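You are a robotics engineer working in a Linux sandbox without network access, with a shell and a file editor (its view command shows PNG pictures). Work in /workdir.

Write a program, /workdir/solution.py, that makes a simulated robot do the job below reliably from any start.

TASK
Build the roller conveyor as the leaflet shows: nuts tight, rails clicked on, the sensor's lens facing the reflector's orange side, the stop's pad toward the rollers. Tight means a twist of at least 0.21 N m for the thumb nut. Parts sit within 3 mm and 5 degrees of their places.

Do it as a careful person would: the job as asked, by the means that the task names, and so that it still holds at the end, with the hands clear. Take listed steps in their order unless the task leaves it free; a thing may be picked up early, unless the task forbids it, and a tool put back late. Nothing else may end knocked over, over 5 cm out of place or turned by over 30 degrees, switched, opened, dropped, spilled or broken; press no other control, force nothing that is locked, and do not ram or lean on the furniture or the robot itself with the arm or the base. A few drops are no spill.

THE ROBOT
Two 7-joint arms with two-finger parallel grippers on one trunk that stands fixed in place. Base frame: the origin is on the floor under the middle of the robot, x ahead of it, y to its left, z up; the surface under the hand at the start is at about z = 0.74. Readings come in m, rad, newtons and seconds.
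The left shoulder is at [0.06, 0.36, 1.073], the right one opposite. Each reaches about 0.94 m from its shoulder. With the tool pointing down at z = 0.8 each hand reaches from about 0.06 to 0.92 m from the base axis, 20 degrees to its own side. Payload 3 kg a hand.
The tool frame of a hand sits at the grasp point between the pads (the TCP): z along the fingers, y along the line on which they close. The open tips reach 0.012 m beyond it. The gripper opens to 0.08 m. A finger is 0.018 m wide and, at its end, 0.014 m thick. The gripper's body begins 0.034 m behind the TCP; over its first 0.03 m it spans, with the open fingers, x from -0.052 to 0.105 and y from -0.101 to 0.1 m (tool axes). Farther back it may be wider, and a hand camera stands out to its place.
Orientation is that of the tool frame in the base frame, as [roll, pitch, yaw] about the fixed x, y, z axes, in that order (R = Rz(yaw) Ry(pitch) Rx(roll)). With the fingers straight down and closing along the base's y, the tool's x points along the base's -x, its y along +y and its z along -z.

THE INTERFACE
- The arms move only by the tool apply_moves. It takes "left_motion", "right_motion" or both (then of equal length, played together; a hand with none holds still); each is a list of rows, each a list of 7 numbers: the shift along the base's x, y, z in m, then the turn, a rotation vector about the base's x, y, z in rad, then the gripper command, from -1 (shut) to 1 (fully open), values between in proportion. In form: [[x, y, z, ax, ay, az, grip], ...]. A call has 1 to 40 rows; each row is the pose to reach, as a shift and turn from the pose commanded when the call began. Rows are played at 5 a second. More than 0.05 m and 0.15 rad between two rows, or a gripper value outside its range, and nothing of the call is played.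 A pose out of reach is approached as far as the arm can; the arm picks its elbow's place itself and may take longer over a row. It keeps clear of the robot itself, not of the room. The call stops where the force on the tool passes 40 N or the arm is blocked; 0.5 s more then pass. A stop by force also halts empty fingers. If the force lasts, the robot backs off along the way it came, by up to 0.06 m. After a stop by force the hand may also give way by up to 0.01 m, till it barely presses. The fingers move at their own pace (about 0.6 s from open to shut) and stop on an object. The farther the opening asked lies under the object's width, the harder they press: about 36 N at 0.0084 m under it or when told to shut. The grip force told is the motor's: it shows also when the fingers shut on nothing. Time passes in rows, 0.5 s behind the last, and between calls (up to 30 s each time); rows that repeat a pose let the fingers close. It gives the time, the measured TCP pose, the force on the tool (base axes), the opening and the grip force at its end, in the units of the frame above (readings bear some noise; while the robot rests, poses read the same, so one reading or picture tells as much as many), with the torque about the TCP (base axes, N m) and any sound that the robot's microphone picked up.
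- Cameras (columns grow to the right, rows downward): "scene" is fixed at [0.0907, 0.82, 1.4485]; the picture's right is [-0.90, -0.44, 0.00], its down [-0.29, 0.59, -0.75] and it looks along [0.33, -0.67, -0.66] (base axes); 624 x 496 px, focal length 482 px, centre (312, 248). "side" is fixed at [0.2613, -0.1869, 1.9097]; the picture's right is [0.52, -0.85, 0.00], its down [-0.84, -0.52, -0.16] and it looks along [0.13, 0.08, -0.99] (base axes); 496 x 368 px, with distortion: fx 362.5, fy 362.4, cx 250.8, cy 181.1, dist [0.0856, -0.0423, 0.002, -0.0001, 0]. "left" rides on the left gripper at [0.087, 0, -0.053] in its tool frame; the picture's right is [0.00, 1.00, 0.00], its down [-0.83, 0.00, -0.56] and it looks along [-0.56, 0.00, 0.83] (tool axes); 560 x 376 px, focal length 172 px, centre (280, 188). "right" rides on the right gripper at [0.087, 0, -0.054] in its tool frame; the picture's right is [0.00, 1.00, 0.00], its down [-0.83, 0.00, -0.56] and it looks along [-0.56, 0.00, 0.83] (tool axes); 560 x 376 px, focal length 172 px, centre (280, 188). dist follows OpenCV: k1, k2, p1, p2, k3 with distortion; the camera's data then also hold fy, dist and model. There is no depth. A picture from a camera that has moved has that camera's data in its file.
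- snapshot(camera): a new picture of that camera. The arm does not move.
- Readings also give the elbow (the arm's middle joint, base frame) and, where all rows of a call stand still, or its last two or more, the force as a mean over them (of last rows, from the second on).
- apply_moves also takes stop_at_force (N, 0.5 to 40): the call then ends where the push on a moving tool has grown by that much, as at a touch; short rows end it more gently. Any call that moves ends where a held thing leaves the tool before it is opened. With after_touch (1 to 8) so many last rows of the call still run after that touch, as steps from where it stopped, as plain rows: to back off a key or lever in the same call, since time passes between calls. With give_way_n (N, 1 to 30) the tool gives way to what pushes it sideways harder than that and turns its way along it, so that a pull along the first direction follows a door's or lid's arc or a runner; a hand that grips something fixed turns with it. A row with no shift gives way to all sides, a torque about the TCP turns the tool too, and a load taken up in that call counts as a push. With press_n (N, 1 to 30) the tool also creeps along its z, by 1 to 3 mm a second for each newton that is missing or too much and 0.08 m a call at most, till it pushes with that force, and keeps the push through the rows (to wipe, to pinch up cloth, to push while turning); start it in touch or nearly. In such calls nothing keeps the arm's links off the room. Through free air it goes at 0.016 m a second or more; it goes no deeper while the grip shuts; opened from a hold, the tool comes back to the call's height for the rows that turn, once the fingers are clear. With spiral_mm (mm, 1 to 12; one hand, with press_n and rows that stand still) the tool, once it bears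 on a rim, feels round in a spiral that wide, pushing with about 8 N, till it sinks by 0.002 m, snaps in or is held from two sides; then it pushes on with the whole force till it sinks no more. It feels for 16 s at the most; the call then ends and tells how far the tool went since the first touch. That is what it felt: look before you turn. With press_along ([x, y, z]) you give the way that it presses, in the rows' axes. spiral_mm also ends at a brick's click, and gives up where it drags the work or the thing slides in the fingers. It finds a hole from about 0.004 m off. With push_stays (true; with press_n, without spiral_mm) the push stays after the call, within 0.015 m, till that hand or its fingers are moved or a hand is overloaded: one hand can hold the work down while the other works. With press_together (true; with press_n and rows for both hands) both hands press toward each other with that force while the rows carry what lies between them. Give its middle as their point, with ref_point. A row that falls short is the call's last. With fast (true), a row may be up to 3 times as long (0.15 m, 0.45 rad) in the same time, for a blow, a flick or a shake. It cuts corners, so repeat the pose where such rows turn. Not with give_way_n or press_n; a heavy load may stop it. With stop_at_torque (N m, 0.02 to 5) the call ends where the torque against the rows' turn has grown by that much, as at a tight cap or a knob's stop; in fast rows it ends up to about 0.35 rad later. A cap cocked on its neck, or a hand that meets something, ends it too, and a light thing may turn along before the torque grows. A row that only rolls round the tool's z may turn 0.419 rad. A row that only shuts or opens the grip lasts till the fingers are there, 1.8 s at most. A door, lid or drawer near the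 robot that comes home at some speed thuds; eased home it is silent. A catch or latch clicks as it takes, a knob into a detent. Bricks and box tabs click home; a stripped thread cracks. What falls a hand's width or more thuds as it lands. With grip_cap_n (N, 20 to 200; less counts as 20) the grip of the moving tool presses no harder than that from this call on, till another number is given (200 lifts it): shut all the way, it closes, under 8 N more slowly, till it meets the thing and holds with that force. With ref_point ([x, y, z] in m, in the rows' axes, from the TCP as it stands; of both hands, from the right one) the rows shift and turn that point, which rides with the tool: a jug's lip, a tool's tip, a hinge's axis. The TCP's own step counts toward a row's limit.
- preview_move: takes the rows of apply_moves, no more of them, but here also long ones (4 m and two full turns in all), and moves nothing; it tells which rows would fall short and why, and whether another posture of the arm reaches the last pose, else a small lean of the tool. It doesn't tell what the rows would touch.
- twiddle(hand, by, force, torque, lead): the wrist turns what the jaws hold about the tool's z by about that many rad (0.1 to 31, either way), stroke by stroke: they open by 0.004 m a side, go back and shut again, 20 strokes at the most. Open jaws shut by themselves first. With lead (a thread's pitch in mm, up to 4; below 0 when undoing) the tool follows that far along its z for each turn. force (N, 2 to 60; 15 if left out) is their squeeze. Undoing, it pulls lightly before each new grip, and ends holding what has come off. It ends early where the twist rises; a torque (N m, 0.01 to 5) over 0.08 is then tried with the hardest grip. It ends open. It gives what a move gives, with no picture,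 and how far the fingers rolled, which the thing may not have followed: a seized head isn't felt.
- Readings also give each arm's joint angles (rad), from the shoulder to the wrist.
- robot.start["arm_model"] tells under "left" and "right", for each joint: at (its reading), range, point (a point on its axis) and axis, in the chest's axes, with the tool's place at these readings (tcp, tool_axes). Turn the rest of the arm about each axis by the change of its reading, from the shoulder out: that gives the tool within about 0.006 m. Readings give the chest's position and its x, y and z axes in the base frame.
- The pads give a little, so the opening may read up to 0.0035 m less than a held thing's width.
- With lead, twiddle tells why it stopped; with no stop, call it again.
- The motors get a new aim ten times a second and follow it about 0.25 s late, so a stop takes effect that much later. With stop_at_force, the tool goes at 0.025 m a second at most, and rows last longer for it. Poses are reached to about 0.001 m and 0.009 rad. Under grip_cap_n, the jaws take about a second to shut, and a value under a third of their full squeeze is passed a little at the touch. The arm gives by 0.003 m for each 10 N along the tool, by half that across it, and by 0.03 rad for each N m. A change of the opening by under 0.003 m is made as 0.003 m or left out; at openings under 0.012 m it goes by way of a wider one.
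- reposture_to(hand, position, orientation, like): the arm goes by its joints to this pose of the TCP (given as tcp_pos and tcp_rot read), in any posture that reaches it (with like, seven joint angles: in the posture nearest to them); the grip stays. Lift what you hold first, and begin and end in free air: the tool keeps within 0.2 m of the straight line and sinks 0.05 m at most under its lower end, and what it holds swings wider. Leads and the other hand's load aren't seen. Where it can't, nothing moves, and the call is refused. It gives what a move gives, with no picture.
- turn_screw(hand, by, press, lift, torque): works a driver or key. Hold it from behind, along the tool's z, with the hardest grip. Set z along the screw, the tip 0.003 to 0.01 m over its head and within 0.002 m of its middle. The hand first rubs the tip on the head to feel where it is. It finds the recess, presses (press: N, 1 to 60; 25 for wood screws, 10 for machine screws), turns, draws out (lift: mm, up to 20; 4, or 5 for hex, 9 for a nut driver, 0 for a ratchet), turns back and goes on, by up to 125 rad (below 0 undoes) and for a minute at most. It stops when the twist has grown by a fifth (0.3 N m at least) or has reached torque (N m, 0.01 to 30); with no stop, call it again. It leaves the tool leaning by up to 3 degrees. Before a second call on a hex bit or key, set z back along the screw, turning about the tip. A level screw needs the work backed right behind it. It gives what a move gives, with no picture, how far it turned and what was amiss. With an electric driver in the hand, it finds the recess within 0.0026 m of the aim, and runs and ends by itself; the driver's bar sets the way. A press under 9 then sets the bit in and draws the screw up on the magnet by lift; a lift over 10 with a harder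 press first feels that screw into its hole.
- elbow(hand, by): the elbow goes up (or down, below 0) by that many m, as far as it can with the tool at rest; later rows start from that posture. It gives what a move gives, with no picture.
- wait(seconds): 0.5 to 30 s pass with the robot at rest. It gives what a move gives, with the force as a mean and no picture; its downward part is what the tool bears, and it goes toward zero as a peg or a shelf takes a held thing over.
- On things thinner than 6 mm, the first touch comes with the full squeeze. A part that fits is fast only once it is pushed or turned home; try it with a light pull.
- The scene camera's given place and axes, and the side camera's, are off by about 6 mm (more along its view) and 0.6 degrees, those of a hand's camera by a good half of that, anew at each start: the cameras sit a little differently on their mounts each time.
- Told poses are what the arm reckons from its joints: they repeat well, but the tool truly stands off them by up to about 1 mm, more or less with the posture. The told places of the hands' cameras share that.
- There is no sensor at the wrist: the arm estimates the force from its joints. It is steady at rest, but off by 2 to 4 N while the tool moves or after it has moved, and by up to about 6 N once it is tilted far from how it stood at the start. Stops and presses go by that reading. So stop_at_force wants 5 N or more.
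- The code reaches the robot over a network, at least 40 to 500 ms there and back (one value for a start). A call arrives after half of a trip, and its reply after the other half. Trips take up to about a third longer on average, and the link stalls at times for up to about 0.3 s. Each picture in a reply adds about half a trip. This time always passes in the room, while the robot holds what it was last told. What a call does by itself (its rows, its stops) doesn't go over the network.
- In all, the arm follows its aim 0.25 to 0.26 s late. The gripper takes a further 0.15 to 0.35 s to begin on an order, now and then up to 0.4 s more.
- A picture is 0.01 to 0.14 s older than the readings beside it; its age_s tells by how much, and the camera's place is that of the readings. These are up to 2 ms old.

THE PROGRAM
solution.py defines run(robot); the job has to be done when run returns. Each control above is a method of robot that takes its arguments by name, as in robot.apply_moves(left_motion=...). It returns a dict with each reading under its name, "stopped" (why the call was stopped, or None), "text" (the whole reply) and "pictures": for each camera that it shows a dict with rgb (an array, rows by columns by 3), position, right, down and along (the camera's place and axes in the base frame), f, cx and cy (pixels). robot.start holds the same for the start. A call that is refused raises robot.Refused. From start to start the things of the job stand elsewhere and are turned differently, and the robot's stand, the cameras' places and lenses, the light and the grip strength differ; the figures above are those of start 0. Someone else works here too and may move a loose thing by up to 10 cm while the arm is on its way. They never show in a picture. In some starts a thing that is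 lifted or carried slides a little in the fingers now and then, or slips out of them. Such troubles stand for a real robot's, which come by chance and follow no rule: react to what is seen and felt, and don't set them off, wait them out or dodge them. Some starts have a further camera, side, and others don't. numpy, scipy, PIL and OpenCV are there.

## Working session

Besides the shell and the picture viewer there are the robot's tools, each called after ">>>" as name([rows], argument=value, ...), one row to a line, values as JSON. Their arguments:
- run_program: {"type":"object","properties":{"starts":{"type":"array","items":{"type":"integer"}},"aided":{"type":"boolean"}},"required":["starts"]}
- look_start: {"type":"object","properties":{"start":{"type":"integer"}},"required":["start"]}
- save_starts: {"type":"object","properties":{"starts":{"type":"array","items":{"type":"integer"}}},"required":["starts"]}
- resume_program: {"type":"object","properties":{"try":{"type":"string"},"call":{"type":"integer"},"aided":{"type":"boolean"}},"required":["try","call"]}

Start 0 reads:
clock: 0.0
left_tcp_pos: [0.5861, 0.1287, 1.058]
left_tcp_rot: [-3.141, -0.002, 3.142]
left_ft_force: [0.0, 0.0, 0.0]
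left_wrist_torque: [0.0, 0.0, 0.0]
left_grip_width: 0.0801
left_finger_force: 0.0
left_joint angles: [0.319, 0.093, 0.098, 1.986, -0.01, 1.063, 0.422]
left_elbow: [0.163, 0.3182, 1.38]
right_tcp_pos: [0.5672, -0.3662, 1.0128]
right_tcp_rot: [-3.141, 0.0, 3.141]
right_ft_force: [0.0, 0.0, 0.0]
right_wrist_torque: [0.0, 0.0, 0.0]
right_grip_width: 0.0801
right_finger_force: 0.0
right_joint angles: [-0.016, -0.051, 0.002, 2.29, 0.0, 0.902, -0.012]
right_elbow: [0.127, -0.361, 1.393]
chest position: [0.0, -0.0001, 1.073]
chest axes: [[1.0, 0.0004, 0.0], [-0.0004, 1.0, 0.0], [0.0, 0.0, 1.0]]
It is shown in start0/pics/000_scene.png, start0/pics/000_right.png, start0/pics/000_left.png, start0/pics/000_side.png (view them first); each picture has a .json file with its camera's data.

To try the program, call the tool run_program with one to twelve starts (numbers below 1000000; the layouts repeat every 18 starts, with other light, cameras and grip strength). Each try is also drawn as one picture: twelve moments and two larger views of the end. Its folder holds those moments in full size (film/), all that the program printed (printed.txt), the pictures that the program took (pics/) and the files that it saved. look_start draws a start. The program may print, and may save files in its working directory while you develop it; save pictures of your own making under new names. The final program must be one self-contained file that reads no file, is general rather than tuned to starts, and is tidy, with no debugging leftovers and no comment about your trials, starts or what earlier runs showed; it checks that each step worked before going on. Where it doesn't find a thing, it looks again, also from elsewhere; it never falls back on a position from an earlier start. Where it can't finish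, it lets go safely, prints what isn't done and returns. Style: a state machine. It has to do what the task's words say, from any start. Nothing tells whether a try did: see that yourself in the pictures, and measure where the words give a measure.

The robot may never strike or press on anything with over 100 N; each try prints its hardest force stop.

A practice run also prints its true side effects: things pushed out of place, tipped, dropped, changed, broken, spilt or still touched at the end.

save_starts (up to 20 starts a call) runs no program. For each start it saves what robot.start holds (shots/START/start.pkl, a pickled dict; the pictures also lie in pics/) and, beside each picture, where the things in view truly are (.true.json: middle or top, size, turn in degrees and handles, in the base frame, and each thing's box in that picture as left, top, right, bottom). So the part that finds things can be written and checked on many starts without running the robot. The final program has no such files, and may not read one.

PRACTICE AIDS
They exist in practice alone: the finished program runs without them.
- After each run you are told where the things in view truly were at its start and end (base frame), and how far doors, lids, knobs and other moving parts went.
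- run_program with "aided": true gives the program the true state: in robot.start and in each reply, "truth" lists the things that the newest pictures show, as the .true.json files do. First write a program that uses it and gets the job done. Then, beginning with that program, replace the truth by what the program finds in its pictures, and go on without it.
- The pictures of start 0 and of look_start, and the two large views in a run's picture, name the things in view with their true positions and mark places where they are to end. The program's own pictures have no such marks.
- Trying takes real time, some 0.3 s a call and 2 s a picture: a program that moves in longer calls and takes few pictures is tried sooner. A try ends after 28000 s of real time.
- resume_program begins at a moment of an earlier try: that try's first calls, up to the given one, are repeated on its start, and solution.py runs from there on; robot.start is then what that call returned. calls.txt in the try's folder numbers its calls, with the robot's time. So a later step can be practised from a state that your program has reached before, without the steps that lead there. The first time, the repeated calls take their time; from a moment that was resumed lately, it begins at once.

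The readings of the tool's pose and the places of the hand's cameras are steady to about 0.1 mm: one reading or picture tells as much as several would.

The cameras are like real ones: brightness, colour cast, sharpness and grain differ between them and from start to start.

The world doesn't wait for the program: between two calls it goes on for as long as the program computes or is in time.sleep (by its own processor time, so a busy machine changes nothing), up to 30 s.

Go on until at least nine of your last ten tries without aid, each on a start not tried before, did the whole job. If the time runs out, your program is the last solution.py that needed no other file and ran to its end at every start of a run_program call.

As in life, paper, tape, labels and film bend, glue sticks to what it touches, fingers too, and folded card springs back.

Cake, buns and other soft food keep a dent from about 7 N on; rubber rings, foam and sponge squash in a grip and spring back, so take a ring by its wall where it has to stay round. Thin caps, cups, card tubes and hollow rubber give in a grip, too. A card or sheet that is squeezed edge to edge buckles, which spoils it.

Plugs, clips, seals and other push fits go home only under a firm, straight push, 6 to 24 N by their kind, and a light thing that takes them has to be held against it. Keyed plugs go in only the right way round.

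```bash
cd /workdir && ls -laR . | head -50 && cat start0/pics/*.json
```

```text
.:
total 16
drwxr-xr-x  4 agent agent 4096 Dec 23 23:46 .
drwxr-xr-x 22 root  root  4096 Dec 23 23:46 ..
drwxr-xr-x  2 agent agent 4096 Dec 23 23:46 pics
drwxr-xr-x  3 agent agent 4096 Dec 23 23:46 start0

./pics:
total 8
drwxr-xr-x 2 agent agent 4096 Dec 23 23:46 .
drwxr-xr-x 4 agent agent 4096 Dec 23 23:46 ..

./start0:
total 12
drwxr-xr-x 3 agent agent 4096 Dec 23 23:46 .
drwxr-xr-x 4 agent agent 4096 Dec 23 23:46 ..
drwxr-xr-x 2 agent agent 4096 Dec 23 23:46 pics

./start0/pics:
total 1444
drwxr-xr-x 2 agent agent   4096 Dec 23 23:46 .
drwxr-xr-x 3 agent agent   4096 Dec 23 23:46 ..
-rw-r--r-- 1 agent agent    196 Jan  1  1970 000_left.json
-rw-r--r-- 1 agent agent 331061 Jan  1  1970 000_left.png
-rw-r--r-- 1 agent agent    197 Jan  1  1970 000_right.json
-rw-r--r-- 1 agent agent 296419 Jan  1  1970 000_right.png
-rw-r--r-- 1 agent agent    197 Jan  1  1970 000_scene.json
-rw-r--r-- 1 agent agent 518977 Jan  1  1970 000_scene.png
-rw-r--r-- 1 agent agent    277 Jan  1  1970 000_side.json
-rw-r--r-- 1 agent agent 299703 Jan  1  1970 000_side.png
{"position": [0.4997, 0.1295, 1.1116], "right": [-0.0002, 1.0, 0.0004], "down": [0.8272, -0.0001, 0.5619], "along": [0.5619, 0.0005, -0.8272], "f": 171.6, "cx": 280.0, "cy": 188.0, "age_s": 0.018}{"position": [0.4807, -0.3671, 1.0668], "right": [-0.0009, 1.0, -0.0002], "down": [0.8262, 0.0009, 0.5633], "along": [0.5633, 0.0003, -0.8262], "f": 171.6, "cx": 280.0, "cy": 188.0, "age_s": 0.047}{"position": [0.0907, 0.82, 1.4485], "right": [-0.8986, -0.4388, 0.0], "down": [-0.2899, 0.5936, -0.7507], "along": [0.3294, -0.6746, -0.6606], "f": 482.0, "cx": 312.0, "cy": 248.0, "age_s": 0.066}{"position": [0.2613, -0.1869, 1.9097], "right": [0.5223, -0.8528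, 0.0], "down": [-0.8422, -0.5158, -0.1568], "along": [0.1337, 0.0819, -0.9876], "f": 362.5, "cx": 250.8, "cy": 181.1, "fy": 362.4, "dist": [0.0856, -0.0423, 0.002, -0.0001, 0], "model": "radial", "age_s": 0.063}
```

View /workdir/start0/pics/000_scene.png

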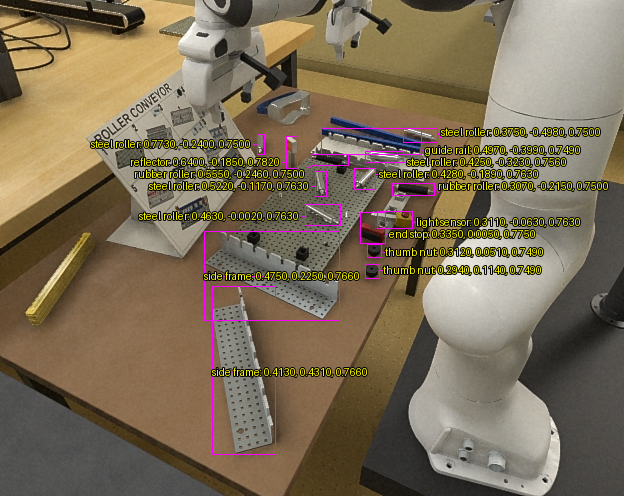

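View /workdir/start0/pics/000_right.png

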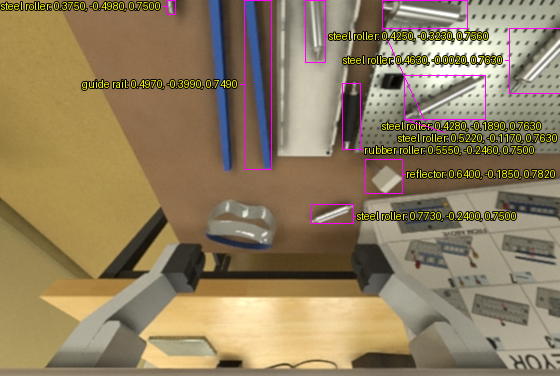

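View /workdir/start0/pics/000_left.png

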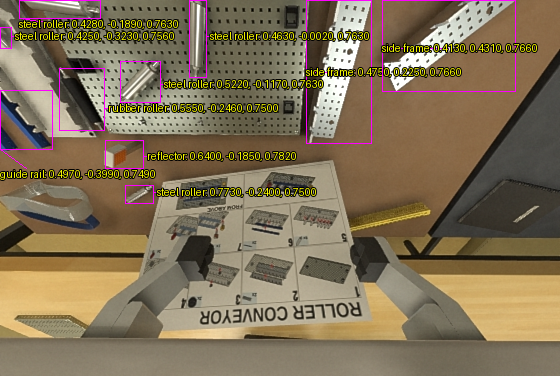

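View /workdir/start0/pics/000_side.png

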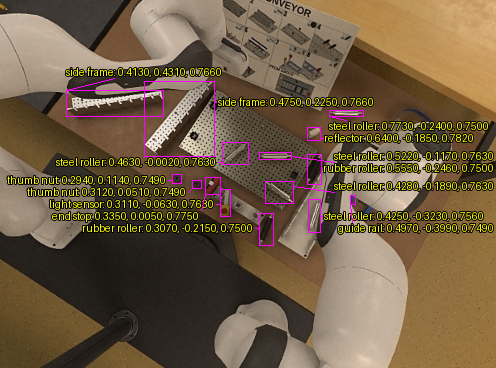

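>>> save_starts(starts=[0,1,2,3,4,5,6,7,8,9,10,11,12,13,14,15,16,17,18,19])

```text
shots/0: start.pkl, pics/000_scene.true.json, pics/000_right.true.json, pics/000_left.true.json, pics/000_side.true.json
shots/1: start.pkl, pics/000_scene.true.json, pics/000_right.true.json, pics/000_left.true.json, pics/000_side.true.json
shots/2: start.pkl, pics/000_scene.true.json, pics/000_right.true.json, pics/000_left.true.json, pics/000_side.true.json
shots/3: start.pkl, pics/000_scene.true.json, pics/000_right.true.json, pics/000_left.true.json, pics/000_side.true.json
shots/4: start.pkl, pics/000_scene.true.json, pics/000_right.true.json, pics/000_left.true.json, pics/000_side.true.json
shots/5: start.pkl, pics/000_scene.true.json, pics/000_right.true.json, pics/000_left.true.json, pics/000_side.true.json
shots/6: start.pkl, pics/000_scene.true.json, pics/000_right.true.json, pics/000_left.true.json, pics/000_side.true.json
shots/7: start.pkl, pics/000_scene.true.json, pics/000_right.true.json, pics/000_left.true.json, pics/000_side.true.json
shots/8: start.pkl, pics/000_scene.true.json, pics/000_right.true.json, pics/000_left.true.json, pics/000_side.true.json
shots/9: start.pkl, pics/000_scene.true.json, pics/000_right.true.json, pics/000_left.true.json, pics/000_side.true.json
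shots/10: start.pkl, pics/000_scene.true.json, pics/000_right.true.json, pics/000_left.true.json, pics/000_side.true.json
shots/11: start.pkl, pics/000_scene.true.json, pics/000_right.true.json, pics/000_left.true.json, pics/000_side.true.json
shots/12: start.pkl, pics/000_scene.true.json, pics/000_right.true.json, pics/000_left.true.json, pics/000_side.true.json
shots/13: start.pkl, pics/000_scene.true.json, pics/000_right.true.json, pics/000_left.true.json, pics/000_side.true.json
shots/14: start.pkl, pics/000_scene.true.json, pics/000_right.true.json, pics/000_left.true.json, pics/000_side.true.json
shots/15: start.pkl, pics/000_scene.true.json, pics/000_right.true.json, pics/000_left.true.json, pics/000_side.true.json
shots/16: start.pkl, pics/000_scene.true.json, pics/000_right.true.json, pics/000_left.true.json, pics/000_side.true.json
shots/17: start.pkl, pics/000_scene.true.json, pics/000_right.true.json, pics/000_left.true.json, pics/000_side.true.json
shots/18: start.pkl, pics/000_scene.true.json, pics/000_right.true.json, pics/000_left.true.json, pics/000_side.true.json
shots/19: start.pkl, pics/000_scene.true.json, pics/000_right.true.json, pics/000_left.true.json, pics/000_side.true.json
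```

```bash
cd /workdir && nproc && free -g && python3 -c "
import numpy, scipy, cv2, PIL, sys
print(sys.version, numpy.__version__, scipy.__version__, cv2.__version__, PIL.__version__)"; pip list 2>/dev/null | head -50; ls -R shots | head -40
```

```text
2
               total        used        free      shared  buff/cache   available
Mem:               3           0           3           0           0           3
Swap:              0           0           0
3.13.15 (main, Aug  5 2026, 12:25:43) [GCC 15.3.0] 2.3.5 1.16.1 4.12.0 12.3.0
shots:
0
1
10
11
12
13
14
15
16
17
18
19
2
3
4
5
6
7
8
9

shots/0:
pics
start.pkl

shots/0/pics:
000_left.json
000_left.png
000_left.true.json
000_right.json
000_right.png
000_right.true.json
000_scene.json
000_scene.png
000_scene.true.json
000_side.json
000_side.png
000_side.true.json
```

```bash
cd /workdir && cat shots/0/pics/000_scene.true.json; echo; python3 -c "
import pickle
d=pickle.load(open('shots/0/start.pkl','rb'))
for k,v in d.items():
    if k=='pictures':
        for c,p in v.items(): print(c,{a:(b.shape if a=='rgb' else b) for a,b in p.items()})
    else: print(k,v)
"; which gcc cc g++ clang; python3 -c "import numba"; python3 -c "import torch";python3 -c "import matplotlib"; python3 -c "import sklearn"
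```

```text
{"time_s": 0.0, "things": [{"name": "side frame", "centre": [0.475, 0.225, 0.766], "size": [0.292, 0.059, 0.052], "yaw": 175.0, "tilt": 0, "foot_top_z": [0.74, 0.792], "box": [204, 231, 339, 320]}, {"name": "side frame", "centre": [0.413, 0.431, 0.766], "size": [0.292, 0.059, 0.052], "yaw": 132.0, "tilt": 0, "foot_top_z": [0.74, 0.792], "box": [212, 286, 275, 454]}, {"name": "steel roller", "centre": [0.428, -0.189, 0.763], "size": [0.02, 0.106, 0.02], "yaw": -6.0, "tilt": 4, "foot_top_z": [0.752, 0.773], "box": [354, 168, 375, 189]}, {"name": "steel roller", "centre": [0.425, -0.323, 0.756], "size": [0.02, 0.106, 0.02], "yaw": -77.0, "tilt": 4, "foot_top_z": [0.745, 0.766], "box": [365, 151, 403, 162]}, {"name": "steel roller", "centre": [0.463, -0.002, 0.763], "size": [0.02, 0.106, 0.02], "yaw": 73.0, "tilt": 4, "foot_top_z": [0.752, 0.773], "box": [305, 204, 340, 225]}, {"name": "steel roller", "centre": [0.375, -0.498, 0.75], "size": [0.02, 0.106, 0.02], "yaw": -97.0, "tilt": 94, "foot_top_z": [0.739, 0.76], "box": [403, 128, 437, 142]}, {"name": "rubber roller", "centre": [0.307, -0.215, 0.75], "size": [0.02, 0.106, 0.02], "yaw": 100.0, "tilt": 26, "foot_top_z": [0.737, 0.763], "box": [392, 183, 434, 195]}, {"name": "steel roller", "centre": [0.522, -0.117, 0.763], "size": [0.02, 0.106, 0.02], "yaw": 32.0, "tilt": 4, "foot_top_z": [0.752, 0.773], "box": [315, 171, 326, 196]}, {"name": "rubber roller", "centre": [0.555, -0.246, 0.75], "size": [0.02, 0.106, 0.02], "yaw": 96.0, "tilt": 26, "foot_top_z": [0.737, 0.763], "box": [311, 154, 348, 165]}, {"name": "steel roller", "centre": [0.773, -0.24, 0.75], "size": [0.02, 0.106, 0.02], "yaw": -150.0, "tilt": 116, "foot_top_z": [0.737, 0.763], "box": [257, 134, 264, 154]}, {"name": "light sensor", "centre": [0.311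, -0.063, 0.763], "size": [0.024, 0.031, 0.084], "yaw": -66.0, "tilt": 99, "foot_top_z": [0.74, 0.785], "box": [377, 211, 412, 228]}, {"name": "reflector", "centre": [0.64, -0.185, 0.782], "size": [0.034, 0.014, 0.084], "yaw": 151.0, "tilt": 0, "foot_top_z": [0.74, 0.824], "box": [286, 136, 297, 168]}, {"name": "end stop", "centre": [0.335, 0.005, 0.775], "size": [0.022, 0.054, 0.07], "yaw": -92.0, "tilt": 180, "foot_top_z": [0.74, 0.81], "box": [360, 212, 385, 243]}, {"name": "thumb nut", "centre": [0.294, 0.114, 0.749], "size": [0.028, 0.028, 0.018], "yaw": -12.0, "tilt": 0, "foot_top_z": [0.74, 0.758], "box": [365, 264, 379, 278]}, {"name": "guide rail", "centre": [0.497, -0.399, 0.749], "size": [0.299, 0.012, 0.019], "yaw": 3.0, "tilt": 0, "foot_top_z": [0.74, 0.759], "box": [321, 128, 421, 154]}, {"name": "thumb nut", "centre": [0.312, 0.051, 0.749], "size": [0.028, 0.028, 0.018], "yaw": -107.0, "tilt": 0, "foot_top_z": [0.74, 0.758], "box": [367, 244, 381, 257]}]}
stopped None
text clock: 0.0
left_tcp_pos: [0.5861, 0.1287, 1.058]
left_tcp_rot: [-3.141, -0.002, 3.142]
left_ft_force: [0.0, 0.0, 0.0]
left_wrist_torque: [0.0, 0.0, 0.0]
left_grip_width: 0.0801
left_finger_force: 0.0
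left_joint angles: [0.319, 0.093, 0.098, 1.986, -0.01, 1.063, 0.422]
left_elbow: [0.163, 0.3182, 1.38]
right_tcp_pos: [0.5672, -0.3662, 1.0128]
right_tcp_rot: [-3.141, 0.0, 3.141]
right_ft_force: [0.0, 0.0, 0.0]
right_wrist_torque: [0.0, 0.0, 0.0]
right_grip_width: 0.0801
right_finger_force: 0.0
right_joint angles: [-0.016, -0.051, 0.002, 2.29, 0.0, 0.902, -0.012]
right_elbow: [0.127, -0.361, 1.393]
chest position: [0.0, -0.0001, 1.073]
chest axes: [[1.0, 0.0004, 0.0], [-0.0004, 1.0, 0.0], [0.0, 0.0, 1.0]]
clock 0.0
left_tcp_pos [0.5861, 0.1287, 1.058]
left_tcp_rot [-3.141, -0.002, 3.142]
left_ft_force [0.0, 0.0, 0.0]
left_wrist_torque [0.0, 0.0, 0.0]
left_grip_width 0.0801
left_finger_force 0.0
left_joint angles [0.319, 0.093, 0.098, 1.986, -0.01, 1.063, 0.422]
left_elbow [0.163, 0.3182, 1.38]
right_tcp_pos [0.5672, -0.3662, 1.0128]
right_tcp_rot [-3.141, 0.0, 3.141]
right_ft_force [0.0, 0.0, 0.0]
right_wrist_torque [0.0, 0.0, 0.0]
right_grip_width 0.0801
right_finger_force 0.0
right_joint angles [-0.016, -0.051, 0.002, 2.29, 0.0, 0.902, -0.012]
right_elbow [0.127, -0.361, 1.393]
chest position [0.0, -0.0001, 1.073]
chest axes [[1.0, 0.0004, 0.0], [-0.0004, 1.0, 0.0], [0.0, 0.0, 1.0]]
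scene {'position': array([0.0907, 0.82  , 1.4485]), 'right': array([-0.8986, -0.4388,  0.    ]), 'down': array([-0.2899,  0.5936, -0.7507]), 'along': array([ 0.3294, -0.6746, -0.6606]), 'f': 482.0, 'cx': 312.0, 'cy': 248.0, 'age_s': 0.066, 'rgb': (496, 624, 3)}
right {'position': array([ 0.4807, -0.3671,  1.0668]), 'right': array([-9.e-04,  1.e+00, -2.e-04]), 'down': array([0.8262, 0.0009, 0.5633]), 'along': array([ 5.633e-01,  3.000e-04, -8.262e-01]), 'f': 171.6, 'cx': 280.0, 'cy': 188.0, 'age_s': 0.047, 'rgb': (376, 560, 3)}
left {'position': array([0.4997, 0.1295, 1.1116]), 'right': array([-2.e-04,  1.e+00,  4.e-04]), 'down': array([ 8.272e-01, -1.000e-04,  5.619e-01]), 'along': array([ 5.619e-01,  5.000e-04, -8.272e-01]), 'f': 171.6, 'cx': 280.0, 'cy': 188.0, 'age_s': 0.018, 'rgb': (376, 560, 3)}
side {'position': array([ 0.2613, -0.1869,  1.9097]), 'right': array([ 0.5223, -0.8528,  0.    ]), 'down': array([-0.8422, -0.5158, -0.1568]), 'along': array([ 0.1337,  0.0819, -0.9876]), 'f': 362.5, 'cx': 250.8, 'cy': 181.1, 'fy': 362.4, 'dist': array([ 0.0856, -0.0423,  0.002 , -0.0001,  0.    ]), 'model': 'radial', 'age_s': 0.063, 'rgb': (368, 496, 3)}
arm_model {'left': {'at': [0.31887, 0.0932, 0.09844, 1.98671, -0.0103, 1.06308, 0.42185], 'range': [[-2.86234, 2.86234], [-1.72788, 1.72788], [-2.86234, 2.86234], [0.10472, 3.03687], [-2.86234, 2.86234], [-0.57596, 3.12414], [-3.64774, 2.07694]], 'point': [[0.06, 0.36, 0.0], [0.06, 0.36, 0.0], [0.0879, 0.3508, 0.3146], [0.163, 0.3174, 0.307], [0.506, 0.1644, 0.192], [0.506, 0.1644, 0.192], [0.5861, 0.1284, 0.0849]], 'axis': [[0.0, 0.0, -1.0], [0.3135, 0.9496, 0.0], [-0.0884, 0.0292, -0.9957], [0.405, 0.9143, -0.0091], [-0.7967, 0.3578, 0.487], [0.4096, 0.9123, -0.0002], [0.0009, -0.0002, 1.0]], 'slides': [False, False, False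, False, False, False, False], 'tcp': [0.586, 0.1284, -0.0151], 'tool_axes': [[-1.0, 0.0002, 0.0009], [0.0002, 1.0, 0.0002], [-0.0009, 0.0002, -1.0]]}, 'right': {'at': [-0.01518, -0.05061, 0.00262, 2.28952, -0.00017, 0.90216, -0.01309], 'range': [[-2.86234, 2.86234], [-1.72788, 1.72788], [-2.86234, 2.86234], [0.10472, 3.03687], [-2.86234, 2.86234], [-0.57596, 3.12414], [-3.64774, 2.07694]], 'point': [[0.06, -0.36, 0.0], [0.06, -0.36, 0.0], [0.044, -0.3598, 0.3156], [0.1264, -0.3608, 0.3198], [0.4789, -0.3653, 0.1467], [0.4789, -0.3653, 0.1467], [0.567, -0.3664, 0.0397]], 'axis': [[0.0, 0.0, 1.0], [0.0153, 0.9999, 0.0], [-0.0506, 0.0008, 0.9987], [0.0127, 0.9999, -0.0001], [0.785, -0.01, -0.6195], [0.0126, 0.9999, -0.0002], [0.0006, -0.0002, -1.0]], 'slides': [False, False, False, False, False, False, False], 'tcp': [0.567, -0.3664, -0.0603], 'tool_axes': [[-1.0, -0.0004, -0.0006], [-0.0004, 1.0, -0.0002], [0.0006, -0.0002, -1.0]]}}which: no gcc in (/usr/local/sbin:/usr/local/bin:/usr/sbin:/usr/bin:/sbin:/bin)
which: no cc in (/usr/local/sbin:/usr/local/bin:/usr/sbin:/usr/bin:/sbin:/bin)
which: no g++ in (/usr/local/sbin:/usr/local/bin:/usr/sbin:/usr/bin:/sbin:/bin)
which: no clang in (/usr/local/sbin:/usr/local/bin:/usr/sbin:/usr/bin:/sbin:/bin)
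Traceback (most recent call last):
  File "<string>", line 1, in <module>
    import numba
ModuleNotFoundError: No module named 'numba'
Traceback (most recent call last):
  File "<string>", line 1, in <module>
    import torch
ModuleNotFoundError: No module named 'torch'
Traceback (most recent call last):
  File "<string>", line 1, in <module>
    import matplotlib
ModuleNotFoundError: No module named 'matplotlib'
Traceback (most recent call last):
  File "<string>", line 1, in <module>
    import sklearn
ModuleNotFoundError: No module named 'sklearn'
```

```bash
cd /workdir && mkdir -p v dev && cat > dev/montage.py <<'E'
import sys
from PIL import Image
def montage(files,out,cols,scale=1,crop=None):
    ims=[Image.open(f).convert('RGB') for f in files]
    if crop: ims=[i.crop(crop) for i in ims]
    ims=[i.resize((int(i.width*scale),int(i.height*scale)),Image.LANCZOS) for i in ims]
    w=max(i.width for i in ims);h=max(i.height for i in ims)
    rows=(len(ims)+cols-1)//cols
    M=Image.new('RGB',(w*cols,h*rows))
    for k,i in enumerate(ims): M.paste(i,((k%cols)*w,(k//cols)*h))
    M.save(out)
if __name__=='__main__':
    out,cols,scale=sys.argv[1],int(sys.argv[2]),float(sys.argv[3])
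    rest=sys.argv[4:]
    crop=None
    if rest[0].startswith('crop='):
        crop=tuple(map(int,rest[0][5:].split(',')));rest=rest[1:]
    montage(rest,out,cols,scale,crop)
E
python3 dev/montage.py v/m1.png 3 1 shots/{0,1,2,3,4,5}/pics/000_scene.png; python3 dev/montage.py v/m2.png 3 1 shots/{6,7,8,9,10,11}/pics/000_scene.png; python3 dev/montage.py v/m3.png 3 1 shots/{12,13,14,15,16,17}/pics/000_scene.png;  python3 dev/montage.py v/s0.png 1 3 crop=0,50,480,470 shots/0/pics/000_scene.png
```

```text
(no output)
```

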